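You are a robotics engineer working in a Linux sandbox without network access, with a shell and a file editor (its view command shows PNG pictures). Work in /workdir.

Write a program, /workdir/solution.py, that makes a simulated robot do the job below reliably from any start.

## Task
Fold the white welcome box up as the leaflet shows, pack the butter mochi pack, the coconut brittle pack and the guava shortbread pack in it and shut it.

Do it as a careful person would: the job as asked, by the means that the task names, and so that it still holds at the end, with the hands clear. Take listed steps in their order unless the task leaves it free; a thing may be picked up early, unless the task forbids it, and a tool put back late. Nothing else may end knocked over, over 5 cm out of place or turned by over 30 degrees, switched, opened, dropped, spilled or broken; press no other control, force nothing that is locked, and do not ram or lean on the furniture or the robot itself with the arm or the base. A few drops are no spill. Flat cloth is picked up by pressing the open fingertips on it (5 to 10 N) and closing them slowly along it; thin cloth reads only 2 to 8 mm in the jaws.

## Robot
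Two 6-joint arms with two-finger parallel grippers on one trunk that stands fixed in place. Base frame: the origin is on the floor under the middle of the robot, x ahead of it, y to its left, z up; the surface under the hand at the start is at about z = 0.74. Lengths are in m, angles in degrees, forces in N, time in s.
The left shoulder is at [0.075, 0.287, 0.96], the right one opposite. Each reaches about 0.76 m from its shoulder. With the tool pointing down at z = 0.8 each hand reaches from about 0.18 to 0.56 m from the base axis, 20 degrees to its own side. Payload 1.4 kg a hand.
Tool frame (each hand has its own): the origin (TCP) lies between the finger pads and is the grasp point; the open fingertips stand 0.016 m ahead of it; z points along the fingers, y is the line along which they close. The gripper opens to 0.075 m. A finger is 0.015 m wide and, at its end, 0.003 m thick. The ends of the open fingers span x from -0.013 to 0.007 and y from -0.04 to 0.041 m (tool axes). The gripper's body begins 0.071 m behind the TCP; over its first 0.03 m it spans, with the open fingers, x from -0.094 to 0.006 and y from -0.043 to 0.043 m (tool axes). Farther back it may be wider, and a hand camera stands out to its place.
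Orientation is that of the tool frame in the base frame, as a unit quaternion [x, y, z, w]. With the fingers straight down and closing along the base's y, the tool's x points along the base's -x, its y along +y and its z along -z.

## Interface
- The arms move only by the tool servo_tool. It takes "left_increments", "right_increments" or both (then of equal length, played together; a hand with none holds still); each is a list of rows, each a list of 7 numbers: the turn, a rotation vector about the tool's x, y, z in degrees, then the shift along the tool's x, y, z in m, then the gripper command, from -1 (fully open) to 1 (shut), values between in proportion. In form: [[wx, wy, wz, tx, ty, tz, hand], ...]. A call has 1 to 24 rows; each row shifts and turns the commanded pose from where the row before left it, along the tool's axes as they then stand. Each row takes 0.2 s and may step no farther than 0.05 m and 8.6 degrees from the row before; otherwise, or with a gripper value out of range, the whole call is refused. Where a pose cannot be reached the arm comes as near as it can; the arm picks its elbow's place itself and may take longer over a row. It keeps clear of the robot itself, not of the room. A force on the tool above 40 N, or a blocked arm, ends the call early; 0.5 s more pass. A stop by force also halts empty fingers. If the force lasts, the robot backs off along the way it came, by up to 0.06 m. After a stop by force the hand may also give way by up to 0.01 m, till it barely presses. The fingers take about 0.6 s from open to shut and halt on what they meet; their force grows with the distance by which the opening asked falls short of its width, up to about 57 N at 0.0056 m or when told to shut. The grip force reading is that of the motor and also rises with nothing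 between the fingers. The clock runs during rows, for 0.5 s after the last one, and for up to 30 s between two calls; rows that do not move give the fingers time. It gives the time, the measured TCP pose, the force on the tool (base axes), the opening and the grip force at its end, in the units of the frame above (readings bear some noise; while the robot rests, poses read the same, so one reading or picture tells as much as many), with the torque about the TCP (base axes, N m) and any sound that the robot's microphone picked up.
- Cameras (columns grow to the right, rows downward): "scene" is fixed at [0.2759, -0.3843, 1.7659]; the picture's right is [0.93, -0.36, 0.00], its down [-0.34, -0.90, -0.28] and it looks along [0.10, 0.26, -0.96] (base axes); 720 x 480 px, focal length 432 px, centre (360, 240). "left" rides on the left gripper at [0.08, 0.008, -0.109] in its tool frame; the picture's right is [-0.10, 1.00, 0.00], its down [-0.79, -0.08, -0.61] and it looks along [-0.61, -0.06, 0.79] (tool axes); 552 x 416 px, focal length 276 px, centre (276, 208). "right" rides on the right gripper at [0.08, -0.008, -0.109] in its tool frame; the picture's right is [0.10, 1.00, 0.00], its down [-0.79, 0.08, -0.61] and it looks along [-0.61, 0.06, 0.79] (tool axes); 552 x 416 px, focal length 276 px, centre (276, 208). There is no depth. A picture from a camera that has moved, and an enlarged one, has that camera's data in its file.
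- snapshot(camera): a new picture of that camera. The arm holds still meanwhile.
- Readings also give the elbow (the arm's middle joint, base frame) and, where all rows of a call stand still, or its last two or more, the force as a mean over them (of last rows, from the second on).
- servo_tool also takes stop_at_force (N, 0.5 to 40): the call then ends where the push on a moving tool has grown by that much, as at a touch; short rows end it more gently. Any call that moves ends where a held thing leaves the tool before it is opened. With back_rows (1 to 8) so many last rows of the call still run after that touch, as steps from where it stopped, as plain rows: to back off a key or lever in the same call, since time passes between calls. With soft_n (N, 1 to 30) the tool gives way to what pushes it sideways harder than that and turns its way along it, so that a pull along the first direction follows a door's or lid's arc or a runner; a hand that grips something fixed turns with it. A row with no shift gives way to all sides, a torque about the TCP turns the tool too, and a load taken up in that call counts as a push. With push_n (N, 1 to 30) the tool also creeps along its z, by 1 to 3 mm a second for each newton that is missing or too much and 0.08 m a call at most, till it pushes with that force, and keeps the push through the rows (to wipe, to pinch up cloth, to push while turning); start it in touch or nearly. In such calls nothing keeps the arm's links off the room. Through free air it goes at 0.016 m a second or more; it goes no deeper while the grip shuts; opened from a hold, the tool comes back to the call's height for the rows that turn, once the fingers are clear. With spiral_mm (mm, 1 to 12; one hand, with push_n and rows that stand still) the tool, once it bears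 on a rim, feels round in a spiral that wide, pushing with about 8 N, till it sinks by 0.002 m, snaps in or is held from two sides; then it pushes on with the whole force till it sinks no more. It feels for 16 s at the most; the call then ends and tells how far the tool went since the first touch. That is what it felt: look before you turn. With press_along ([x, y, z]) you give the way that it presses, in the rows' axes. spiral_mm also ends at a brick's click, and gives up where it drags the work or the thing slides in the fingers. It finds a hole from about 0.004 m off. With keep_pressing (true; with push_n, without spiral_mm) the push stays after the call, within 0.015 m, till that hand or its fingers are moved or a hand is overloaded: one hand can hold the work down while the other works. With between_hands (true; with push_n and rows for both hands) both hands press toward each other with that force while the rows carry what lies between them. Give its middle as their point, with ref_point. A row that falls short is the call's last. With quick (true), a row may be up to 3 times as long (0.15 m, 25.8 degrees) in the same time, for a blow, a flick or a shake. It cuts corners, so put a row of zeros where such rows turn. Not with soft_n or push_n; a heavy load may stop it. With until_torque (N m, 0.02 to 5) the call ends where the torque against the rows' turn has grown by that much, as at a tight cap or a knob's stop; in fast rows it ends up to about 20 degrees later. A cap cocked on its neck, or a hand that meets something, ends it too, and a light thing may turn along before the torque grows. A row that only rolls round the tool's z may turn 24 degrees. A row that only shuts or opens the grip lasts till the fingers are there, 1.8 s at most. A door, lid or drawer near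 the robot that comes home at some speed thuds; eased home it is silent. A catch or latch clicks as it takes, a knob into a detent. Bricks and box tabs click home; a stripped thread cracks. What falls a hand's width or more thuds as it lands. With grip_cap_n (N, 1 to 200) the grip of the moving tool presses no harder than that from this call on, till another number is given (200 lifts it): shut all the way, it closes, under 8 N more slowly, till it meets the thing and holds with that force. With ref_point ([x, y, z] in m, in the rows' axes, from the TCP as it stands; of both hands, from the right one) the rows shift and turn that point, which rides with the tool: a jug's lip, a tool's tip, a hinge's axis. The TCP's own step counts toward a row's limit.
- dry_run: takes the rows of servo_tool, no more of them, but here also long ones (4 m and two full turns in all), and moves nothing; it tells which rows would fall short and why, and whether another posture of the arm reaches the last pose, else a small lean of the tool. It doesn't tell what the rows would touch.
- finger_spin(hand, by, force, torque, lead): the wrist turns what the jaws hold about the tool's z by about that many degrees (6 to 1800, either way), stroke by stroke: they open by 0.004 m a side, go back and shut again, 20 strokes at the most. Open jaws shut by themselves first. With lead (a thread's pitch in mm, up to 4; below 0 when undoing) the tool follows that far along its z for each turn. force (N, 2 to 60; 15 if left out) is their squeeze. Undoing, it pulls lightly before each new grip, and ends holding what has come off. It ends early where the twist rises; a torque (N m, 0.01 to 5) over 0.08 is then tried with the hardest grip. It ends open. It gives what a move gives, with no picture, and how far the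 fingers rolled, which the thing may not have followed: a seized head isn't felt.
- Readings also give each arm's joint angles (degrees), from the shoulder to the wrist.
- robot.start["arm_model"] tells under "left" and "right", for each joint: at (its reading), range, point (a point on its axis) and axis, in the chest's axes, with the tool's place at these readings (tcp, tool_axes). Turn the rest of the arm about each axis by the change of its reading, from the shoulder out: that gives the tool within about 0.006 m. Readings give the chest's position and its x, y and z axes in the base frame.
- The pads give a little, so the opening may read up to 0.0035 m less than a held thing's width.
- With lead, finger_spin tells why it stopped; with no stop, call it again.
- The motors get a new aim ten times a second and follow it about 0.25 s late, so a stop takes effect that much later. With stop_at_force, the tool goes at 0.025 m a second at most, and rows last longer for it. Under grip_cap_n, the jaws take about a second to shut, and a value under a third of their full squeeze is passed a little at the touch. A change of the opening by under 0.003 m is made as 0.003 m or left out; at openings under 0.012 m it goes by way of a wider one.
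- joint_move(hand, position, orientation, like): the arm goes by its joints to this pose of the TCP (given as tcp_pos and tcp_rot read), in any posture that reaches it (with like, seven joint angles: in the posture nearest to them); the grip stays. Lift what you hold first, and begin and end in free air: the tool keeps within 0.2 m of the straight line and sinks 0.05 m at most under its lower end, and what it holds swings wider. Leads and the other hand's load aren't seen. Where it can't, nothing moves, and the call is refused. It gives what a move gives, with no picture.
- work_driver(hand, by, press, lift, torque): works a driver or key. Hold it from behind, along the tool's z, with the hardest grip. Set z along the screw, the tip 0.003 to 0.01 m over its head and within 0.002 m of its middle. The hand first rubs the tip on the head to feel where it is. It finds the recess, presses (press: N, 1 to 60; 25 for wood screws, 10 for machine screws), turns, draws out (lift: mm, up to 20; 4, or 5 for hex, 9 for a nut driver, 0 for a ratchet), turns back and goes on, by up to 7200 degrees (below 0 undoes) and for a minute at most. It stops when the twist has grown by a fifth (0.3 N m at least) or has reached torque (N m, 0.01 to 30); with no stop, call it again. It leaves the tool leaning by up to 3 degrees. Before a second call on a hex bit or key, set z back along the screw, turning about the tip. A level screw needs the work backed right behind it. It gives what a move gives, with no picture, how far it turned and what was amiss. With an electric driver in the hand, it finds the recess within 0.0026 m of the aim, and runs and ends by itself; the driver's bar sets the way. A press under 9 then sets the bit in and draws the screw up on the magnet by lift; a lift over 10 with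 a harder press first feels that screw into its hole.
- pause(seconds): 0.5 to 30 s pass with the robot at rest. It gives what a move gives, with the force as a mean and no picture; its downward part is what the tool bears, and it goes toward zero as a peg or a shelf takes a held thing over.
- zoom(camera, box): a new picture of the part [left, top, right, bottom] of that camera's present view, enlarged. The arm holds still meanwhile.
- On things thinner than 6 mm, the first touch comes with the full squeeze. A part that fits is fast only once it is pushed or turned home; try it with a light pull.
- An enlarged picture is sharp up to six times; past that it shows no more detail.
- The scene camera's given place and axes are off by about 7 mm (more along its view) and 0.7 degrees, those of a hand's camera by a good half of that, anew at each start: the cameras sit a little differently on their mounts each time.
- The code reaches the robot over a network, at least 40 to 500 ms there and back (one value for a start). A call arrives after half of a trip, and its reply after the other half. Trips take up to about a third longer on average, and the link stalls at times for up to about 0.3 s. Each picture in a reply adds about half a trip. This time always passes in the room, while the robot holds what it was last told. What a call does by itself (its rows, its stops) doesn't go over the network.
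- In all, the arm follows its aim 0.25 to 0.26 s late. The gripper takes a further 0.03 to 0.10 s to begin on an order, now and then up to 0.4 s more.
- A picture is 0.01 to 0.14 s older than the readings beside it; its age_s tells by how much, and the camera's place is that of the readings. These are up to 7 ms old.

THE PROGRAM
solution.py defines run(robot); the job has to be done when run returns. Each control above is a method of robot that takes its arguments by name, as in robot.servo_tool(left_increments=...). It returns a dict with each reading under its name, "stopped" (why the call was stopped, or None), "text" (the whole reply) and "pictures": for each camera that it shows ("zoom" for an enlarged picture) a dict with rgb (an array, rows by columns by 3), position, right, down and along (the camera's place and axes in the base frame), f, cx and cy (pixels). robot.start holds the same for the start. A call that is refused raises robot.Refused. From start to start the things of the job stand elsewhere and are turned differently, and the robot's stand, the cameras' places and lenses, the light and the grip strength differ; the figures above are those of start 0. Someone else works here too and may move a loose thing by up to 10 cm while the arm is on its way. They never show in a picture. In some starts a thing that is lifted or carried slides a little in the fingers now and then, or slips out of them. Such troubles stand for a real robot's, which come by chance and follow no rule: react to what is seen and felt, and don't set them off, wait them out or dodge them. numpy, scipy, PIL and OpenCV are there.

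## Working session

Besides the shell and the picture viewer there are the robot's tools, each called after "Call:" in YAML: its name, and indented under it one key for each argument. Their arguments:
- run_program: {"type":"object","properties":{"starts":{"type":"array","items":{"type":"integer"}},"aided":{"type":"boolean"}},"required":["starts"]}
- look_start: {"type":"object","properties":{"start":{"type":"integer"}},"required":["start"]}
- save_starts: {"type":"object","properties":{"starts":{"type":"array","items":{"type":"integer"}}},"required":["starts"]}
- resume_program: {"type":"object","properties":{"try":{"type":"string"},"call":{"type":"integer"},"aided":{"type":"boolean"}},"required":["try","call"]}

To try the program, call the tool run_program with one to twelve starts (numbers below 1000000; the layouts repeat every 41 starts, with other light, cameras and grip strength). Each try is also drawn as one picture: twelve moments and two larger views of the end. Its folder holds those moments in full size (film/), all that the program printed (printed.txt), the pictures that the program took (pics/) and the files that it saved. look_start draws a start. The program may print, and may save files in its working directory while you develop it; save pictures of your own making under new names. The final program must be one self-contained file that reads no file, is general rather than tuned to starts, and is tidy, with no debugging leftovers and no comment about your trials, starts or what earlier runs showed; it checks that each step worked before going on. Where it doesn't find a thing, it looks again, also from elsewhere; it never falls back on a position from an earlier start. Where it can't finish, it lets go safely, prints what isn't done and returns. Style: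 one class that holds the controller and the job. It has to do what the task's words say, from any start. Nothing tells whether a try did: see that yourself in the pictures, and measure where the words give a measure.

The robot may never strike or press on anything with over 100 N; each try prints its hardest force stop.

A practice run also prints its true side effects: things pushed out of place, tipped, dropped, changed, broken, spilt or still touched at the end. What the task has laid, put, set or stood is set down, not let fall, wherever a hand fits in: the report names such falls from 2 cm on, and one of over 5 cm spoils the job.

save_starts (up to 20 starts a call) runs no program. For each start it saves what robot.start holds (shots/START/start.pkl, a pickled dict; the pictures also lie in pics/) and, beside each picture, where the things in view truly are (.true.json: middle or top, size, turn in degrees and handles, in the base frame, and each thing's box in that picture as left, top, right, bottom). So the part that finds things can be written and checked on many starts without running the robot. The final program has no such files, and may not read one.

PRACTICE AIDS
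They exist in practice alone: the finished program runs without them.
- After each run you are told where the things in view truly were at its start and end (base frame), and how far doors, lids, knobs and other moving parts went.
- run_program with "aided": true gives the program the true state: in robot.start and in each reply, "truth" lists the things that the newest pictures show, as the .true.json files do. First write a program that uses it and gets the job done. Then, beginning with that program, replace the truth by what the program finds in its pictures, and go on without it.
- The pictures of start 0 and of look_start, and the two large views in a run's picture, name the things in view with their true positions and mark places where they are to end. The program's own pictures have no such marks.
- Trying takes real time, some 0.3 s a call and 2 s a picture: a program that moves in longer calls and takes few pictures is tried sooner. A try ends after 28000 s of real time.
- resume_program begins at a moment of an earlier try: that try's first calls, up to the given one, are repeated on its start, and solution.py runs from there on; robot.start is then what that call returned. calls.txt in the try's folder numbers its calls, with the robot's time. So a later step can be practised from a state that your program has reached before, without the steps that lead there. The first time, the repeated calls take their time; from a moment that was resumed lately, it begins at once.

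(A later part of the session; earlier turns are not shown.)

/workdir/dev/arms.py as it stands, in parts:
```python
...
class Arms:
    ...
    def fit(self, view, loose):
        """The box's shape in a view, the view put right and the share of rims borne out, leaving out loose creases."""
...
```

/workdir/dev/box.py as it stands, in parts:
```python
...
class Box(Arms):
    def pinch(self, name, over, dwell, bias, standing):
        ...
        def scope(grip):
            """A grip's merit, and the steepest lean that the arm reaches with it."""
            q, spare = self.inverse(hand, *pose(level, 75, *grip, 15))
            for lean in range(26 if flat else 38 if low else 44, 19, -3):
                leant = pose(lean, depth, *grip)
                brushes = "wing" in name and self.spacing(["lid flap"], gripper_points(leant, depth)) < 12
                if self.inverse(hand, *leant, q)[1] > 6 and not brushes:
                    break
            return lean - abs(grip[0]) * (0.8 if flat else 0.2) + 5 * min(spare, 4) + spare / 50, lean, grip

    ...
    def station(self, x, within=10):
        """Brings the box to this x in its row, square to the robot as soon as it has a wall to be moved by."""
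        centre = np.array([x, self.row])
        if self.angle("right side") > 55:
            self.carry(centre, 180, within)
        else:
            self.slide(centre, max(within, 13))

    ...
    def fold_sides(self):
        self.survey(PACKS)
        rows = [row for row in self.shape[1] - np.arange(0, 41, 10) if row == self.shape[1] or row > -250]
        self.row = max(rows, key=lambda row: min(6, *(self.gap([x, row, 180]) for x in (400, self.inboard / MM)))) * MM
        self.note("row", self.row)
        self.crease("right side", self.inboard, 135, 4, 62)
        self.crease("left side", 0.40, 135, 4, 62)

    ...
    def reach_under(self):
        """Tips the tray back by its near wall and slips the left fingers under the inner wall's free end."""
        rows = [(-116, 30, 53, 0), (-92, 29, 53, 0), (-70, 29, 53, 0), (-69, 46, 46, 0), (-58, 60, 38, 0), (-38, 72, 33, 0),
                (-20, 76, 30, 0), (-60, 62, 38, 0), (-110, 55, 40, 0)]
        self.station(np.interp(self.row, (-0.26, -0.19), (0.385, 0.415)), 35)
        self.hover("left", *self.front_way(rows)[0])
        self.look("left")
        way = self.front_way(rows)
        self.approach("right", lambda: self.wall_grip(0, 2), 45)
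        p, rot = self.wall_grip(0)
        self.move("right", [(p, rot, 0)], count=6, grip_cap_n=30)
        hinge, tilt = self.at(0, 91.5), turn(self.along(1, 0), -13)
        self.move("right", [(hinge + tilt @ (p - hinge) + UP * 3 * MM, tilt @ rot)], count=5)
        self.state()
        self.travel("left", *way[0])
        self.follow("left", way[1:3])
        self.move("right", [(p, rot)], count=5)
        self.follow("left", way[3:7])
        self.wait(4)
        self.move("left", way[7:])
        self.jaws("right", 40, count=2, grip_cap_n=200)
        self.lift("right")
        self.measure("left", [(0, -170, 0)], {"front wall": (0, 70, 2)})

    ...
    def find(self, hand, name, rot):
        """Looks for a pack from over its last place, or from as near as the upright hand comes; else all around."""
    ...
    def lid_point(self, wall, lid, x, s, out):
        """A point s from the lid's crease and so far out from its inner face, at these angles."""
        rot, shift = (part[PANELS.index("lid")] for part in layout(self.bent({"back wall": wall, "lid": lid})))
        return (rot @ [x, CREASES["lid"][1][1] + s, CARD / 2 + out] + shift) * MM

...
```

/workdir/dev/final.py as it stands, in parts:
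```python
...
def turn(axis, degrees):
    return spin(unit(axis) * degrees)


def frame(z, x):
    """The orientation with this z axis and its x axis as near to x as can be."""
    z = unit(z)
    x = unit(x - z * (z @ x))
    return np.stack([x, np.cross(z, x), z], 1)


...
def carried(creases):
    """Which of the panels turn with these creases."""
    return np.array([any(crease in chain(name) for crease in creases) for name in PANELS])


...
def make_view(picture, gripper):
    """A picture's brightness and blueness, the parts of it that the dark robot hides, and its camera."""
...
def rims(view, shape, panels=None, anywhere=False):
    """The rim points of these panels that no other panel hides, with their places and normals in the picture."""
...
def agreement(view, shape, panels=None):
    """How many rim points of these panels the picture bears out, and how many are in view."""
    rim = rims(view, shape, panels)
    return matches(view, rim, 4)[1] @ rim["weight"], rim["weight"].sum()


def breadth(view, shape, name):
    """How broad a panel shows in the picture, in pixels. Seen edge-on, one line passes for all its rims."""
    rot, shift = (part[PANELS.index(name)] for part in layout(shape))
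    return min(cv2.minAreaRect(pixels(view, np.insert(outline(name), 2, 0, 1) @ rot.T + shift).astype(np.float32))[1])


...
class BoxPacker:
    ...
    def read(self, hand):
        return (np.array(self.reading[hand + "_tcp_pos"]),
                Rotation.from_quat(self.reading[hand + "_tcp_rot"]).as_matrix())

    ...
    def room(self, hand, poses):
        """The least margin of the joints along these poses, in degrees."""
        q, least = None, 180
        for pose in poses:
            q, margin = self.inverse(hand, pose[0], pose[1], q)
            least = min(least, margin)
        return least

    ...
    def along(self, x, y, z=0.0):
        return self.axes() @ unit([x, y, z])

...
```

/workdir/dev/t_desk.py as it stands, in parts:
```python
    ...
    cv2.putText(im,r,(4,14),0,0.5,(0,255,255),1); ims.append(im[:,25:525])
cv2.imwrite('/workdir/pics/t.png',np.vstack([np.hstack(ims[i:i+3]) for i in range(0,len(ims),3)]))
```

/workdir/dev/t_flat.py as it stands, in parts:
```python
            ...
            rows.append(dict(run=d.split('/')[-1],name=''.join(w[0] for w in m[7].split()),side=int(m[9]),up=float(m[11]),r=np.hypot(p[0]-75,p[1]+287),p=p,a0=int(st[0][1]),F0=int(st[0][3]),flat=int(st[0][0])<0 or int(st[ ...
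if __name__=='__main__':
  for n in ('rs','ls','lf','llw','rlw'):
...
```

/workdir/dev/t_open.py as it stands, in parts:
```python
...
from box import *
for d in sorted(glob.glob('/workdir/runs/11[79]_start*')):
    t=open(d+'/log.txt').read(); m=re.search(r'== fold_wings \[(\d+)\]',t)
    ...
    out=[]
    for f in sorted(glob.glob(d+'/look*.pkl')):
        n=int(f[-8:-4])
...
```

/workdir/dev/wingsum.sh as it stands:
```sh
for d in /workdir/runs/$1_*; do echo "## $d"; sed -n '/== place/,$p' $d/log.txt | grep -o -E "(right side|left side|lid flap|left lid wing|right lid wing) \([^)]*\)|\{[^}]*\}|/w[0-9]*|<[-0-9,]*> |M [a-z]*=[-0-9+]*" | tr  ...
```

```bash
cd /workdir; sed -n '/== fold_flap/,/== fold_wings/p' runs/120_start266/log.txt | cut -c1-800
```

```text
== fold_flap [1031] t1589 [0.407, -0.07] -179.0  fw=89 iw=86 lbe=91 lfe=90 ls=90 lf=72 rbe=93 rfe=90 rs=90 wt=93
 Lr80(-1,-11,-1);   T2,2,0,2,3,6,6,8,7,11;    left lid wing (0, -1) ease 26 up 2.9; -2:0/w74/F24 -2:0/w74/F23 -2:0/w67/F21 -2:1/w67/F23 -2:1/w67/F23 -2:1/w67/F24    slid 2 lost -0; 2:10/w66/F26 6:18/w66/F27 11:8/w55/F23 16:8/w55/F23 21:8/w51/F21 26:8/w51/F19 99:8/w51/F21  Lr83(-1,-12,-1); Lr78(-1,-11,-0); M llw=8-2;
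 Lr83(-1,-10,-1);   T2,1,2,1,4,6,6,8;    left lid wing (0, -1) ease 26 up 3.0; -3:8/w74/F24 -3:8/w74/F24 -3:8/w66/F22 -3:9/w64/F23 -3:10/w64/F24 -3:9/w55/F24 -3:12/w54/F25    slid -7 lost 12; 1:17/w53/F25 6:24/w53/F26 11:26/w45/F24<-2,0,-2> 16:32/w44/F23 21:38/w43/F22 26:43/w42/F19 99:43/w42/F19  Lr84(-2,-11,-1); Lr83(-2,-10,-1); M llw=21-1;
 Lr85(-1,-11,-1);   T2,2,2,1,4,6,6,9;    left lid wing (0, 1) ease 38 up 1.8; 0:21/w75/F23 0:21/w75/F25 0:20/w67/F23 0:23/w66/F24    slid 2 lost -1; 4:33/w65/F25 9:42/w63/F25 14:51/w61/F24 19:53/w51/F19<-2,2,-1> 23:58/w47/F18 28:62/w44/F18 33:65/w40/F17<-3,2,-2> 38:64/w35/F16<-2,1,-1> 99:64/w35/F17  Lr82(-0,-13,-1); Lr80(-2,-11,-1); M llw=35-3;
 Lr83(-1,-10,-1);   T2,1,0,2,1,3,4,9;    left lid wing (0, 1) ease 38 up 1.5; 0:35/w75/F19 0:35/w75/F22 0:35/w66/F25 0:37/w65/F24 0:38/w63/F26 0:38/w63/F25    slid 1 lost 1; 4:59/w55/F25 9:69/w51/F26 14:78/w48/F26 19:88/w45/F24 23:101/w38/F23 28:110/w34/F21 33:123/w27/F19 38:144/w18/F17 99:144/w18/F17  Lr83(0,-11,-1); Lr83(-1,-10,-1); M llw=84+22;
 Lr78(-0,-10,-1) llw=84+22;<78,-4,6> Lr84(-1,-11,-1) llw=84+23; M rs=90+0; Lr61(0,-13,-2) llw=84+23;   T3,1,2,2,6,10;    right lid wing (0, 1) ease 26 up 5.3; -2:0/w74/F16 -2:0/w74/F22 -2:0/w66/F22 -2:0/w59/F26 -2:2/w59/F27 -2:1/w59/F27 -2:1/w59/F27    slid -6 lost 8; 2:7/w59/F28 6:14/w58/F30 11:21/w58/F31 16:29/w57/F31 21:36/w55/F32 26:44/w54/F29 99:39/w47/F26  Lr65(-2,-11,-1) llw=84+23; Lr72(-2,-11,-1) llw=84+21; M rlw=19-1;
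 Lr62(-4,-11,-0) llw=84+21;   T2,3,2,3,2,5,6,12;    right lid wing (0, 1) ease 32 up 1.6; 0:19/w75/F22 0:19/w75/F24 0:19/w66/F20 0:21/w64/F24 0:22/w64/F25    slid -1 lost 2; 4:29/w63/F28 9:37/w61/F28 13:45/w59/F30 18:54/w57/F33 22:63/w55/F32 27:70/w51/F32 32:72/w42/F26 99:72/w42/F26  Lr64(-4,-11,-1) llw=83+21; Lr74(-2,-12,-1) llw=83+19; M rlw=39-3;
 Lr65(-1,-12,-1) llw=83+19;   T3,1,2,3,3,4,6,9,8,11;    right lid wing (-12, -1) ease 32 up 1.2; 0:39/w75/F18 0:39/w75/F22 0:39/w66/F20 0:45/w58/F25 0:61/w48/F22 0:76/w39/F24 0:89/w31/F26 0:90/w31/F26    slid 0 lost 33; 99:90/w31/F26  Lr62(-1,-12,1) llw=83+18; Lr74(-2,-12,-1) llw=83+17; M rlw=51-27;
 Lr51(-2,-10,-1) rlw=51-27 llw=83+17; Lr72(-1,-11,-1) rlw=51-27 llw=83+17;   T2,2,2,2,4,6,10;    right lid wing (-12, -1) ease 32 up 2.8; 0:51/w75/F16 0:51/w75/F20 0:51/w66/F23<1,-2,0> 0:51/w57/F22 0:56/w49/F23 0:68/w41/F23 0:81/w33/F24 0:90/w28/F24 0:91/w28/F26    slid 1 lost 37; 99:91/w28/F25  Lr62(-3,-13,-0) llw=83+17; Lr79(-2,-12,-1) llw=83+18; M rlw=53-1;
 Lr61(-4,-12,-0) llw=83+18;   T2,3,2,2,3,4,7,11;    right lid wing (0, 1) ease 29 up 2.6; 0:53/w75/F20 0:53/w75/F22 10:57/w64/F23 14:61/w64/F24 19:71/w59/F23 23:79/w56/F25 27:87/w52/F22 29:90/w48/F21 29:99/w42/F22 29:107/w36/F21 29:116/w30/F20 29:123/w25/F21 29:138/w20/F22 29:150/w16/F23 29:156/w13/F24 27:156/w13/F24 99:156/w13/F24  Lr64(-4,-10,-0) llw=83+18; Lr77(-2,-11,-1) llw=83+18; M rlw=92+0;
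 Lr61(-1,-10,-1) llw=83+18;   T2,2,3,2,6,6,9;    right lid wing (0, -1) ease 29 up 2.3; 0:92/w75/F22 0:92/w75/F22 9:92/w75/F22 12:92/w71/F24 16:92/w68/F22 20:92/w67/F23 23:91/w61/F23 26:91/w57/F23 29:100/w52/F22 29:109/w46/F23 29:118/w40/F24 29:129/w34/F23 29:138/w30/F24 29:146/w27/F24 25:155/w23/F23 15:168/w19/F27 99:168/w19/F27  Lr62(-2,-12,-1) llw=83+18; Lr79(-2,-11,-1) llw=83+18; M rlw=99+1;
 Lr62(0,-12,-1) llw=83+18; Lr72(-0,-11,-1) llw=83+18; M lf=72-2;
== fold_wings [1419] t2167 [0.477, -0.071] -179.0  fw=89 iw=86 lbe=91 lfe=90 llw=83 ls=90 lf=72 rbe=93 rfe=90 rlw=99 rs=90 wt=93
```

```bash
cd /workdir/dev; cat > t_mm.py <<'E'
import sys,glob,pickle,re
from box import *
def load(f):
    p=pickle.load(open(f,'rb')); v=p['views'][0]
    pic=dict(rgb=v['raw'],f=v['f'],cx=0,cy=0,position=[0,0,0],right=[1,0,0],down=[0,1,0],along=[0,0,1])
    w=make_view(pic,True); w.update({k:v[k] for k in v if k!='raw'}); return p,w
class B(Box):
    def __init__(s,shape): s.shape=shape.copy(); s.holder=None
def pairs(d,names):
    fs=sorted(glob.glob(d+'/look*.pkl')); ps=[pickle.load(open(f,'rb')) for f in fs]
    i=0
    while i<len(fs)-1:
        l=tuple(ps[i]['loose'])
        if len(l)==1 and l[0] in names and tuple(ps[i+1]['loose'])==l and ps[i]['true'] is not None: yield l[0],fs[i],fs[i+1]; i+=2
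        else: i+=1
if __name__=='__main__':
    d,name,lo,hi=sys.argv[1],sys.argv[2],float(sys.argv[3]),float(sys.argv[4]); k=2+PANELS.index(name); ims=[]
    for _,a,b in pairs(d,[name]):
        p,_=load(a)
        if not lo<p['true'][k]<hi: continue
        for f in (a,b):
            p,w=load(f); shape,seen,share=B(p['prior']).fit(w,p['loose']); out=[]
            for ang in range(60,120,4):
                shape[k]=ang; good,total=agreement(seen,shape,carried([name])); out.append('%d:%.0f/%.0f(%.0f)'%(ang,good,total,breadth(seen,shape,name)))
            print(f[-12:],'true %.0f'%p['true'][k],' '.join(out))
            im=cv2.resize(p['views'][0]['raw'],None,fx=2,fy=2,interpolation=cv2.INTER_CUBIC); 
            for ang,c in((p['true'][k],(0,255,0)),(106,(255,0,0))):
                shape[k]=ang
                for q in rims(seen,shape,carried([name]))['at']: cv2.circle(im,tuple((2*q+0.5).round().astype(int)),1,c,-1)
            ims.append(im[:640])
        break
    cv2.imwrite('/workdir/pics/t.png',np.vstack(ims)[...,::-1])
E
python t_mm.py /workdir/runs/120_start266 "left lid wing" 80 88
```

```text
look1176.pkl true 84 60:2/29(20) 64:3/29(17) 68:3/28(14) 72:5/28(12) 76:12/27(9) 80:20/27(6) 84:25/27(3) 88:0/0(0) 92:48/53(3) 96:40/53(6) 100:40/54(9) 104:43/54(12) 108:44/55(15) 112:32/55(17) 116:28/56(20)
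look1179.pkl true 84 60:3/34(36) 64:4/34(34) 68:5/33(32) 72:7/32(29) 76:14/32(27) 80:21/31(24) 84:28/30(21) 88:16/30(18) 92:5/29(15) 96:3/29(12) 100:4/28(9) 104:6/28(5) 108:3/9(2) 112:6/9(1) 116:26/56(5)
```

View /workdir/pics/t.png

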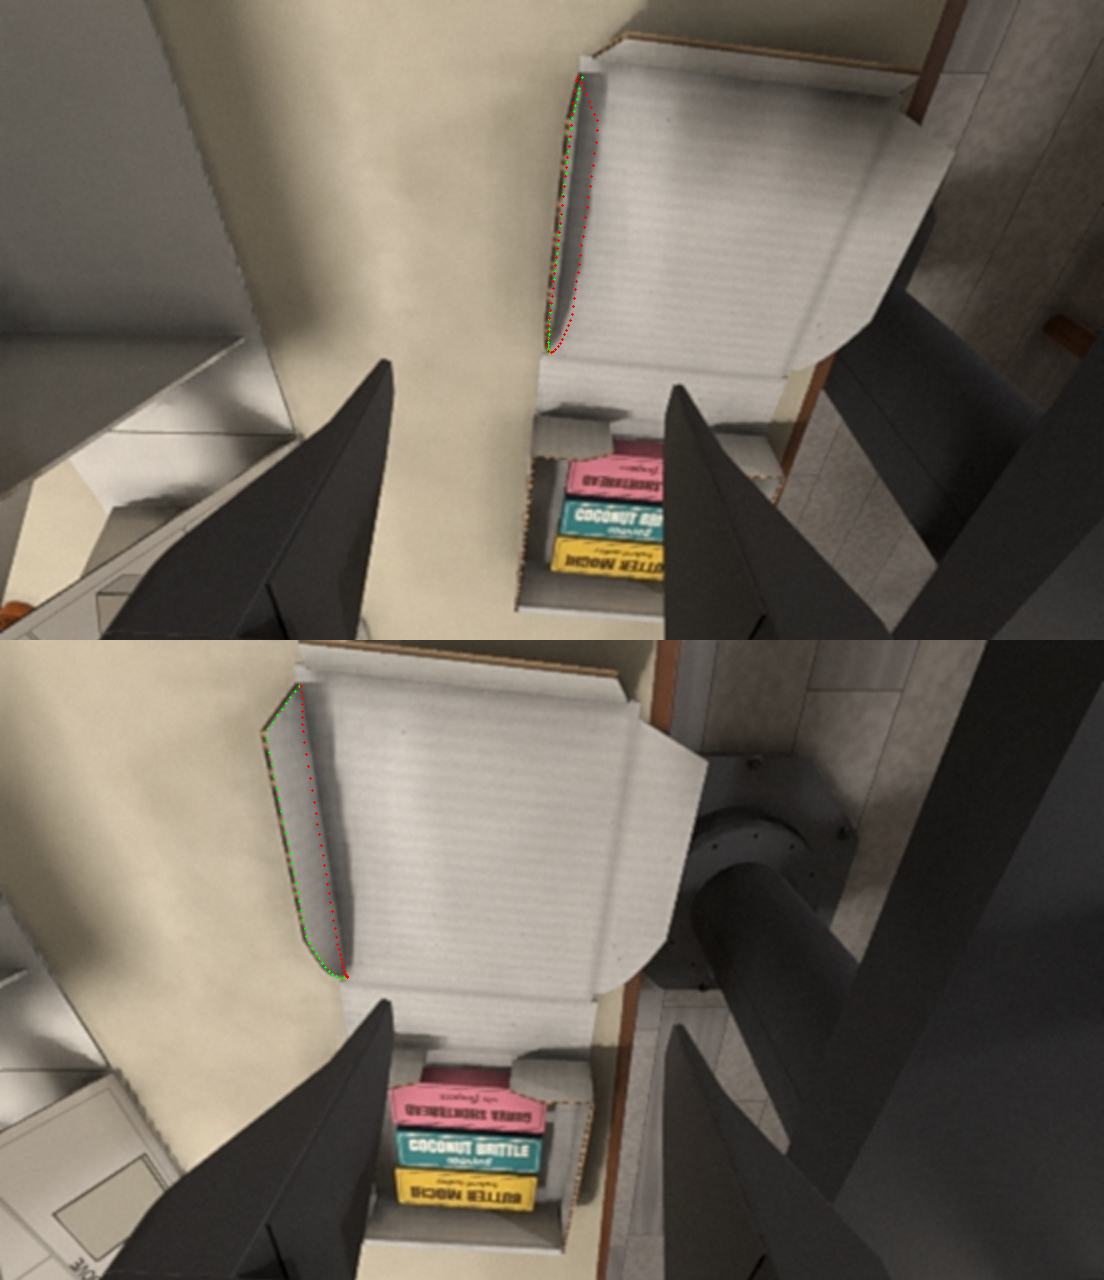

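```bash
cd /workdir/dev; nproc; cat > t_tab.py <<'E'
from t_mm import *
from multiprocessing import Pool
NAMES=['right side','left side','lid flap','left lid wing','right lid wing']
def one(a):
    name,*fs=a; k=2+PANELS.index(name); T=[]
    for f in fs:
        p,w=load(f); shape,seen,share=B(p['prior']).fit(w,p['loose']); t=[]
        for ang in range(-2,118,2):
            shape[k]=ang; t.append((*agreement(seen,shape,carried([name])),breadth(seen,shape,name)))
        T.append(t)
    return dict(name=name,f=fs[0],true=p['true'][k],prior=p['prior'][k],T=np.array(T))
if __name__=='__main__':
    jobs=[j for d in sorted(glob.glob('/workdir/runs/11[79]_start*')+glob.glob('/workdir/runs/120_start*')) for j in pairs(d,NAMES)]
    print(len(jobs))
    with Pool() as P: pickle.dump(P.map(one,jobs,8),open('tab.pkl','wb'))
E
OMP_NUM_THREADS=1 OPENBLAS_NUM_THREADS=1 timeout 560 python t_tab.py
```

```text
2
815
```

```bash
cd /workdir/dev; ls -la tab.pkl; cat > t_tab2.py <<'E'
import pickle,numpy as np
D=pickle.load(open('tab.pkl','rb')); A=np.arange(-2,118,2)
top={'right side':97,'left side':97,'lid flap':84,'left lid wing':116,'right lid wing':116}
def test(tag,f,show=False):
    errs=[]
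    for d in D:
        g,t,b=np.moveaxis(d['T'],-1,0); m=f(g,t,b)
        lo=max(min(int(d['prior']),int(d['true']))-12,-2); ok=(A>=lo)&(A<(108 if d['true']>88 and 'side' in d['name'] else top[d['name']]))
        a=A[ok][m[ok].argmax()]; errs.append(a-d['true'])
        if show and abs(errs[-1])>7: print('   ',d['f'][14:],d['name'],'%.0f -> %d'%(d['true'],a))
    e=np.abs(errs); print(tag,'n>5:',(e>5).sum(),'n>7:',(e>7).sum(),'n>12:',(e>12).sum(),'mean %.2f'%e.mean())
w=lambda b,k=14,c=0.2:np.minimum(1,c+b/k)
test('old',lambda g,t,b:((g-.4*t)*w(b)).sum(0),True)
for e in (3,8,15,30):
  for c in (.3,.4,.5):
    test('share %d %.1f'%(e,c),lambda g,t,b:((g-c*t)/(t+e)*w(b)).sum(0))
for c in (.4,.5,.6,.7): test('sum %.1f'%c,lambda g,t,b:((g-c*t)*w(b)).sum(0))
test('pooled',lambda g,t,b:(g*w(b)).sum(0)/((t*w(b)).sum(0)+8))
test('pooled15',lambda g,t,b:(g*w(b)).sum(0)/((t*w(b)).sum(0)+15))
E
python t_tab2.py
```

```text
-rw-r--r-- 1 agent agent 2479009 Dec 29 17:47 tab.pkl
    117_start35/look0117.pkl right side 27 -> 20
    117_start36/look0102.pkl right side 17 -> 10
    117_start40/look0923.pkl lid flap 38 -> 48
    117_start9/look1009.pkl lid flap 47 -> 56
    119_start227/look0954.pkl lid flap 37 -> 46
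    119_start227/look1449.pkl right lid wing 75 -> 108
    120_start266/look1176.pkl left lid wing 84 -> 106
    120_start266/look1297.pkl right lid wing 51 -> 24
    120_start268/look1188.pkl right lid wing 20 -> 28
    120_start306/look1079.pkl left lid wing 23 -> 34
old n>5: 33 n>7: 10 n>12: 3 mean 1.64
share 3 0.3 n>5: 31 n>7: 8 n>12: 1 mean 1.50
share 3 0.4 n>5: 31 n>7: 7 n>12: 1 mean 1.50
share 3 0.5 n>5: 31 n>7: 8 n>12: 2 mean 1.51
share 8 0.3 n>5: 31 n>7: 8 n>12: 1 mean 1.52
share 8 0.4 n>5: 31 n>7: 8 n>12: 1 mean 1.51
share 8 0.5 n>5: 31 n>7: 8 n>12: 2 mean 1.52
share 15 0.3 n>5: 31 n>7: 8 n>12: 1 mean 1.53
share 15 0.4 n>5: 31 n>7: 8 n>12: 1 mean 1.52
share 15 0.5 n>5: 31 n>7: 8 n>12: 2 mean 1.52
share 30 0.3 n>5: 31 n>7: 8 n>12: 1 mean 1.54
share 30 0.4 n>5: 31 n>7: 8 n>12: 1 mean 1.52
share 30 0.5 n>5: 31 n>7: 8 n>12: 1 mean 1.51
sum 0.4 n>5: 33 n>7: 10 n>12: 3 mean 1.64
sum 0.5 n>5: 32 n>7: 9 n>12: 1 mean 1.55
sum 0.6 n>5: 32 n>7: 9 n>12: 1 mean 1.53
sum 0.7 n>5: 32 n>7: 7 n>12: 1 mean 1.50
pooled n>5: 32 n>7: 8 n>12: 1 mean 1.49
pooled15 n>5: 32 n>7: 8 n>12: 2 mean 1.54
```

```bash
cd /workdir/dev; cat > t_tab3.py <<'E'
from t_mm import *
from multiprocessing import Pool
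import itertools
def ranges(l):
    if l==('back wall','lid'): return {"back wall": (0, 72, 4), "lid": (0, 64, 2)},2
    if l==('lid',): return {"lid": (24, 100, 1)},2
    if l==('front wall',): return {"front wall": (0, 70, 2)},1
    if len(l)==1 and 'ear' in l[0]: return {l[0]:(-60,112,2)},1
    if len(l)==2 and 'side' in l[0]: return {l[0]:(64,108,2),l[1]:(-60,10,4)},2
    return None,1
def one(a):
    R,fs=a; idx=[2+PANELS.index(n) for n in R]; T=[]; G=list(itertools.product(*(range(*v) for v in R.values())))
    for f in fs:
        p,w=load(f); shape,seen,share=B(p['prior']).fit(w,p['loose']); t=[]
        for ang in G:
            shape[idx]=ang; t.append((*agreement(seen,shape,carried(R)),max(breadth(seen,shape,n) for n in R)))
        T.append(t)
    return dict(name=tuple(R),f=fs[0],true=p['true'][idx],G=np.array(G),T=np.array(T))
if __name__=='__main__':
    jobs=[]
    for d in sorted(glob.glob('/workdir/runs/119_start*')+glob.glob('/workdir/runs/120_start*')):
        fs=sorted(glob.glob(d+'/look*.pkl')); ls=[tuple(pickle.load(open(f,'rb'))['loose']) for f in fs]; i=0
        while i<len(fs)-1:
            R,n=ranges(ls[i])
            if R and (n==1 or ls[i+1]==ls[i]): jobs.append((R,fs[i:i+n])); i+=n
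            else: i+=1
    print(len(jobs))
    with Pool() as P: pickle.dump(P.map(one,jobs,4),open('tab3.pkl','wb'))
E
OMP_NUM_THREADS=1 OPENBLAS_NUM_THREADS=1 timeout 570 python t_tab3.py; cat > t_tab4.py <<'E'
import pickle,numpy as np
np.set_printoptions(precision=0,suppress=True)
D=pickle.load(open('tab3.pkl','rb'))
w=lambda b,k=14,c=0.2:np.minimum(1,c+b/k)
F={'old':lambda g,t,b:((g-.4*t)*w(b)).sum(0),'sh8':lambda g,t,b:((g-.4*t)/(t+8)*w(b)).sum(0),'sh30':lambda g,t,b:((g-.4*t)/(t+30)*w(b)).sum(0),'s.6':lambda g,t,b:((g-.6*t)*w(b)).sum(0)}
kind=lambda n:'ear' if 'ear' in n[0] else 'side' if 'side' in n[0] else '+'.join(n)
for k in sorted({kind(d['name']) for d in D}):
    for tag,f in F.items():
        E=[]
        for d in D:
            if kind(d['name'])!=k or (k=='front wall' and d['true'][0]>70): continue
            e=d['G'][f(*np.moveaxis(d['T'],-1,0)).argmax()]-d['true']; E.append(np.r_[e,e.sum()] if k=='back wall+lid' else e)
        E=np.abs(E); print(k,tag,len(E),'>5',(E>5).sum(0),'>12',(E>12).sum(0),'mean',' '.join('%.2f'%m for m in E.mean(0)))
E
python t_tab4.py
```

```text
274
back wall+lid old 43 >5 [ 9 19  8] >12 [4 6 4] mean 5.73 7.20 4.06
back wall+lid sh8 43 >5 [ 8 17  7] >12 [5 6 4] mean 5.58 6.85 3.71
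back wall+lid sh30 43 >5 [ 8 18  7] >12 [5 6 4] mean 5.63 6.93 3.72
back wall+lid s.6 43 >5 [11 21  7] >12 [10  9  4] mean 8.22 8.39 5.07
ear old 109 >5 [12] >12 [0] mean 2.36
ear sh8 109 >5 [12] >12 [0] mean 2.36
ear sh30 109 >5 [12] >12 [0] mean 2.36
ear s.6 109 >5 [10] >12 [6] mean 3.44
front wall old 51 >5 [2] >12 [2] mean 2.27
front wall sh8 51 >5 [1] >12 [1] mean 1.70
front wall sh30 51 >5 [2] >12 [2] mean 2.19
front wall s.6 51 >5 [0] >12 [0] mean 1.21
lid old 23 >5 [2] >12 [2] mean 6.45
lid sh8 23 >5 [2] >12 [2] mean 6.40
lid sh30 23 >5 [2] >12 [2] mean 6.40
lid s.6 23 >5 [2] >12 [2] mean 6.40
side old 48 >5 [0 0] >12 [0 0] mean 1.07 1.15
side sh8 48 >5 [0 0] >12 [0 0] mean 0.80 1.08
side sh30 48 >5 [0 0] >12 [0 0] mean 0.79 1.13
side s.6 48 >5 [0 0] >12 [0 0] mean 0.72 1.15
```

```bash
cd /workdir; python - <<'E'
import re,glob
for d in sorted(glob.glob('/workdir/runs/120_start*')):
    t=open(d+'/log.txt').read()
    for m in re.finditer(r'(right side|left side|lid flap|left lid wing|right lid wing) \((-?\d+), (-?\d+)\) ease (\d+)(.*?) M \w+=(-?\d+)',t,flags=re.S):
        b=m[5]
        if 'passed its' in b or 'blocked' in b:
            b=re.sub(r'/x\d+e\d+| L[rl]\d+\([-\d,]+\)[^;]*;','',b); i=b.find('>>')
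            print(d.split('start')[1],m[1],m[2],m[3],b[max(0,i-110):i].replace('\n',''),'##',re.sub(r'stopped in row (\d+) \(right hand\): the force on the tool passed its limit',r'r\1',b[i:]).replace('\n',' ')[:60],'->',m[6])
E
awk '$1>=1000' runs/120_start224/readings.txt | grep -B4 -A2 "passed" | cut -c1-125
```

```text
115 left side 0 1 26/w65/F25 0:28/w64/F27 0:28/w64/F26    slid 0 lost 1; 4:35/w63/F27 9:42/w61/F28 14:50/w59/F27 19:56/w54/F25   ## >>354 r1 at 40 N  23:40/w47/F8<-9,-2,1> <-4,-1,0> -> 30
115 left side 0 1  1 lost 2; 4:40/w60/F28 9:47/w58/F28 14:55/w56/F28 19:61/w49/F26<-2,0,0> 23:65/w45/F26<-2,0,1> 28:72/w42/F23   ## >>403 r1 at 40 N  33:63/w39/F4<-3,0,0> <-7,-3,0> -> 36
116 right side 24 -1 1/w75/F23 13:58/w63/F26 18:63/w63/F27 23:73/w58/F26 28:76/w58/F26 34:84/w52/F24 39:93/w48/F22 44:101/w45/F22   ## >>187 r2 at 40 N  44:111/w38/F6<3,0,0>  -> 60
116 left lid wing 0 1 07/w44/F19 39:115/w40/F20<-2,0,0> 42:124/w34/F20 44:131/w30/F21 44:140/w24/F25 44:150/w19/F20 40:158/w14/F21   ## >>1151 r2 at 47 N  27:154/w12/F6  -> 90
117 left side 0 1 13/w73/F26 0:13/w65/F24 0:14/w65/F27    slid 1 lost 1; 4:21/w64/F28 9:28/w64/F27 14:34/w62/F26 19:41/w61/F26   ## >>293 r1 at 40 N  23:19/w56/F4<-2,0,1> <-5,-2,0> -> 19
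117 left lid wing 0 1 6/w45/F17 39:112/w41/F18<-2,0,-1> 42:122/w35/F21 44:129/w30/F25 44:138/w24/F16 44:149/w19/F25 40:156/w15/F21   ## >>1203 r2 at 47 N  27:152/w12/F6  -> 88
224 left lid wing 0 1 8/w44/F17 39:116/w38/F17<-2,0,-1> 43:122/w35/F22 44:132/w28/F23 44:142/w22/F23 44:151/w18/F23 43:160/w13/F18   ## >>1239 r2 at 52 N  29:157/w10/F6  -> 91
265 left lid wing 0 1 03/w44/F17 39:109/w40/F18<-2,0,0> 42:118/w35/F23 44:128/w29/F20 44:135/w24/F26 44:146/w18/F24 40:154/w15/F19   ## >>1181 r2 at 46 N  27:147/w12/F7 <-3,0,-2> -> 88
266 left side 0 1 9/w65/F24 0:30/w64/F25 0:31/w64/F25    slid 1 lost -0; 4:38/w63/F28 9:46/w61/F27 14:54/w59/F25 19:61/w56/F24   ## >>325 r1 at 40 N  23:36/w47/F4<-12,-2,1> <-7,-3,1> -> 33
268 right lid wing 0 1 :92/w49/F18 35:100/w44/F19 35:111/w37/F19 35:119/w31/F21<2,0,0> 35:129/w26/F26 35:143/w20/F27 35:154/w15/F28   ## >>1288 r2 at 41 N  35:152/w17/F8<2,1,1> <2,1,2> -> 86
306 left lid wing 0 1 08/w39/F20<-3,0,0> 44:119/w33/F18 44:130/w26/F20 44:138/w20/F24 44:151/w14/F24 44:156/w12/F24 44:156/w12/F23   ## >>1168 r2 at 49 N  29:142/w14/F6<1,-3,0>  -> 89
309 left lid wing 0 -1 :79/w53/F24 32:88/w48/F26 36:97/w43/F24 39:105/w40/F26 43:115/w34/F22 44:124/w28/F23<-1,1,-2> 44:133/w22/F24   ## >>1125 stopped in row 2 (right hand): the arm was blocked (h -> 77
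309 right lid wing 0 1 23:78/w56/F22 28:85/w52/F21 32:93/w49/F22 35:101/w44/F18 35:111/w36/F22<2,1,1> 35:120/w30/F22 35:129/w25/F22   ## >>1323 r2 at 40 N  35:139/w21/F8<2,1,1> <2,1,1> -> 75
350 right lid wing 0 1 :89/w53/F20 32:98/w48/F20 35:105/w43/F18 35:115/w36/F24<2,-1,0> 35:124/w30/F24 35:136/w24/F25 35:149/w19/F25   ## >>1313 r2 at 40 N  35:156/w16/F8<2,1,1>  -> 85
391 right lid wing 0 1 :93/w49/F20 35:103/w43/F17 35:111/w37/F17 35:120/w30/F24 35:130/w25/F22 35:144/w20/F25<2,1,1> 35:156/w14/F28   ## >>1293 r2 at 40 N  35:152/w16/F8<2,0,1>  -> 85
1235 servo_tool 2111.2 2 [0.3879, -0.2633, 0.75] [23.9, 32.5, 0.0, 151.2, -38.8, 111.7, -67.2] [6.2, 1.2, 23.0] 0.0284 [0.269
1236 servo_tool 2112.4 2 [0.3859, -0.2632, 0.7476] [24.2, 33.1, 0.0, 151.4, -39.4, 112.0, -67.1] [5.1, 0.8, 22.8] 0.0224 [0.2
1237 servo_tool 2114.2 2 [0.3846, -0.263, 0.7463] [24.5, 33.7, 0.0, 151.7, -40.2, 112.4, -66.9] [4.4, -0.4, 23.2] 0.0178 [0.2
1238 servo_tool 2115.5 2 [0.3832, -0.263, 0.7452] [24.4, 33.7, 0.0, 151.7, -39.9, 112.1, -66.8] [4.5, -0.8, 17.5] 0.0129 [0.2
1239 servo_tool 2116.9 2 [0.3984, -0.2628, 0.7556] [22.7, 29.8, 0.0, 145.3, -25.6, 110.4, -67.2] [0.7, -1.3, 5.7] 0.0099 [0.2
1240 servo_tool 2119.3 8 [0.4196, -0.2656, 0.7722] [20.1, 27.0, 0.0, 139.6, -16.2, 108.2, -68.9] [-3.1, 0.0, 5.0] 0.0742 [0.2
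1241 servo_tool 2121.4 6 [0.4085, -0.2672, 0.779] [19.8, 23.9, 0.0, 138.9, -8.6, 106.8, -68.9] [-0.9, 0.4, -3.0] 0.0746 [0.26
```

```bash
cd /workdir; for s in 224 265 306 115 117 116 225; do echo -n "$s "; sed -n '/== fold_wings/,$p' runs/120_start$s/log.txt | sed -n 2p | sed 's/ L[rl][0-9]*([-0-9,]*)[^;]*;//g; s/ d[0-9]* F[-0-9]*//g; s/<[-0-9,]*>//g' | cut -c1-420; done; cd dev; cat > t_r2.py <<'E'
from box import *
import pickle,glob,os
seen=set()
for f in sorted(glob.glob('/workdir/ckpt/t*.pkl'),key=os.path.getmtime)[::-1][:125]:
    d=pickle.load(open(f,'rb'))
    if d['_step']!='fold_wings': continue
    self=Box.__new__(Box); self.__dict__.update(d); hand='right'
    def pose(wall, lean, tilt):
        swivel = turn(self.along(1, 0), lean * wall / 85 - wall) @ frame(-UP, self.along(0, 1))
        return self.lid_point(wall, 0, 79, 105, 28), turn(self.along(1, 0), wall) @ turn(self.along(0, 1), tilt) @ swivel
    self.shape[0]=min(self.shape[0],445); self.shape[2]=180
    print(self.shape[:3].round())
    for g in ((35,-7),(25,-7),(25,0),(20,5),(20,-9)): print('   ',g,[round(self.room(hand,[pose(a,*g)])) for a in (0,14,28,45,57,65,71,85)])
E
python t_r2.py | head -50
```

```text
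224    grip (20, 5); 5,-1,58,86,99; 5,6,58,86,99; 5,8,58,86,99; 5,6,58,86,99; 5,5,58,86,99; 5,4,58,86,99; 5,18,58,85,99; 5,13,58,85,99;  M bw=34-2 l=4+2;34,4,58,85,99; 34,4,58,85,99; 34,4,58,85,99; 34,6,58,85,99; 34,8,58,85,99; 34,9,58,85,99; 34,10,58,85,99; 34,12,58,85,99; 34,27,58,85,99; 91,38,58,85,99; 91,48,58,86,99; 91,56,58,87,99; 90,64,58,87,99; 90,64,58,87,99; 90,64,58,87,99; 90,69,58,88,99;  [1554] t2654 [0.45, 
265    grip (20, 5); 5,-1,73,85,99; 5,7,73,86,99; 5,8,73,86,99; 5,6,73,86,99; 5,4,73,86,99; 5,3,73,86,99; 5,14,73,85,99; 5,9,73,86,99;  M bw=34-2 l=0+4;34,0,73,86,99; 34,0,73,86,99; 34,1,73,86,99; 34,3,73,86,99; 34,5,73,86,99; 34,6,73,86,99; 34,7,73,86,99; 34,12,73,86,99; 34,27,73,86,99; 90,38,73,86,99; 90,48,73,86,99; 90,56,73,87,99; 90,65,73,87,99; 90,65,73,87,99; 90,65,73,87,99; 90,68,73,88,99;  [1430] t2364 [0.444, -
306    grip (20, 5); 4,-2,61,86,99; 4,6,61,86,99; 4,7,61,86,99; 4,5,61,86,99; 4,3,61,85,99; 4,2,61,85,99; 4,21,61,85,99; 4,16,61,85,99;  M bw=34+2 l=5-3;34,5,61,85,99; 34,5,61,85,99; 34,6,61,85,99; 34,8,61,85,99; 34,10,61,85,99; 34,11,61,85,99; 34,12,61,85,99; 34,14,61,85,99; 34,28,61,85,99; 90,38,61,85,99; 90,48,61,87,99; 90,56,61,87,99; 90,64,61,88,99; 90,65,61,88,99; 90,65,61,88,99; 90,69,61,88,99;  [1477] t2068 [0.44
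115  M rs=89+1;   grip (25, 0); 2,-2,69,91,96; 2,2,69,92,96; 2,6,69,91,96; 2,4,69,91,96; 2,3,69,91,96; 2,2,69,90,96; 2,21,69,90,96; 2,17,69,91,96;  M bw=33-5 l=5+7;33,5,69,91,96; 33,5,69,91,96; 33,6,69,91,96; 33,8,69,91,96; 33,10,69,91,96; 33,12,69,91,96; 33,13,69,91,96; 33,14,69,91,96; 33,27,69,91,96; 90,39,69,91,96; 90,48,69,91,96; 90,56,69,91,96; 90,66,69,91,96; 90,66,69,91,96; 90,66,69,91,96; 90,70,69,91,96;  [1568] 
117  M rs=90+0;   grip (20, 5); 4,-1,60,85,99; 4,6,60,86,99; 4,9,60,86,99; 4,7,60,86,99; 4,5,60,86,99; 4,5,60,86,99; 4,23,60,85,99; 4,17,60,85,99;  M bw=32+4 l=6-6;32,6,60,85,99; 32,6,60,85,99; 32,7,60,85,99; 32,10,60,85,99; 32,12,60,85,99; 32,13,60,85,99; 32,15,60,85,99; 32,16,60,85,99; 32,27,60,85,99; 91,38,60,85,99; 91,48,60,87,99; 90,56,60,87,99; 90,64,60,88,99; 90,65,60,88,99; 90,65,60,88,99; 90,69,60,88,99;  [1496]
116    grip (25, -7); 3,-2,60,97,100; 8,1,60,98,100; 33,6,60,97,100; 54,4,60,96,100; 68,3,60,96,100; 82,3,60,95,100; 51,23,60,96,100; 34,19,60,97,100;  M bw=32+4 l=6-4;32,6,60,94,100; 32,6,60,94,100; 42,8,60,94,100; 52,10,60,94,100; 60,12,60,94,100; 69,13,60,94,100; 79,15,60,94,100; 88,16,60,94,100; 90,28,60,94,100; 90,37,60,94,100; 90,47,60,94,100; 90,56,60,94,100; 90,64,60,94,100; 90,64,60,94,100; 90,65,60,94,100; 90,6
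225  M rs=89+1;   grip (30, -7); 3,-2,68,97,97; 8,1,68,98,97; 8,6,68,97,97; 8,5,68,96,97; 8,4,68,96,97; 8,4,68,95,97; 8,23,68,96,97; 8,19,68,96,97;  M bw=31-3 l=6+6;31,6,68,96,96; 31,6,68,96,96; 31,8,68,96,96; 31,10,68,96,96; 31,12,68,96,96; 31,14,68,96,96; 31,15,68,96,96; 31,16,68,96,96; 31,28,68,96,96; 90,38,68,96,96; 90,49,68,96,96; 90,57,68,96,96; 90,65,68,96,96; 90,65,68,96,96; 90,65,68,96,96; 90,70,68,96,96;  [1467
[445.  -4. 180.]
    (35, -7) [43, 36, 26, 14, 5, -33, -63, -220]
    (25, -7) [43, 36, 28, 17, 10, 5, 1, -76]
    (25, 0) [44, 45, 36, 24, 16, 11, 7, -46]
    (20, 5) [45, 47, 42, 31, 23, 18, 14, 4]
    (20, -9) [42, 34, 26, 17, 11, 7, 4, -46]
[445. -86. 180.]
    (35, -7) [28, 34, 38, 28, 21, 17, 13, 4]
    (25, -7) [28, 33, 39, 30, 25, 21, 18, 12]
    (25, 0) [28, 32, 38, 37, 31, 27, 23, 16]
    (20, 5) [28, 31, 35, 42, 36, 32, 29, 22]
    (20, -9) [28, 33, 37, 29, 25, 22, 20, 15]
[445. -79. 180.]
    (35, -7) [29, 36, 38, 28, 21, 16, 13, 3]
    (25, -7) [29, 35, 39, 30, 25, 21, 18, 12]
    (25, 0) [30, 34, 40, 38, 31, 27, 23, 16]
    (20, 5) [30, 33, 37, 43, 37, 32, 29, 22]
    (20, -9) [29, 35, 37, 29, 25, 22, 20, 15]
[445. -13. 180.]
    (35, -7) [41, 38, 29, 17, 9, 2, -40, -152]
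    (25, -7) [41, 39, 30, 20, 13, 9, 5, -49]
    (25, 0) [42, 46, 39, 27, 20, 14, 10, 0]
    (20, 5) [43, 46, 45, 34, 26, 21, 17, 8]
    (20, -9) [41, 37, 29, 20, 14, 10, 7, 0]
[445. -76. 180.]
    (35, -7) [30, 36, 38, 28, 21, 16, 12, 2]
    (25, -7) [30, 35, 38, 30, 24, 20, 18, 11]
    (25, 0) [30, 34, 40, 37, 30, 26, 23, 15]
    (20, 5) [30, 33, 38, 43, 36, 32, 28, 21]
    (20, -9) [30, 35, 36, 29, 24, 21, 19, 14]
[445. -93. 180.]
    (35, -7) [27, 33, 38, 29, 22, 17, 13, 5]
    (25, -7) [27, 33, 39, 30, 25, 21, 19, 13]
    (25, 0) [27, 31, 37, 37, 31, 27, 24, 17]
    (20, 5) [27, 30, 34, 42, 37, 32, 29, 23]
    (20, -9) [27, 33, 36, 29, 25, 22, 20, 16]
[441. -11. 180.]
    (35, -7) [42, 37, 27, 15, 7, 1, -50, -185]
    (25, -7) [42, 37, 29, 19, 12, 7, 3, -60]
    (25, 0) [43, 46, 37, 25, 18, 12, 8, -34]
    (20, 5) [43, 46, 43, 32, 24, 19, 15, 6]
    (20, -9) [41, 35, 27, 18, 12, 9, 6, -34]
[445. -45. 180.]
    (35, -7) [38, 42, 33, 23, 15, 9, 5, -61]
    (25, -7) [38, 42, 34, 25, 19, 15, 11, 4]
    (25, 0) [38, 42, 43, 32, 25, 20, 17, 8]
    (20, 5) [39, 41, 46, 38, 31, 26, 23, 15]
    (20, -9) [37, 40, 33, 24, 19, 16, 13, 8]
[445. -85. 180.]
    (35, -7) [31, 37, 35, 25, 18, 13, 10, 1]
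```

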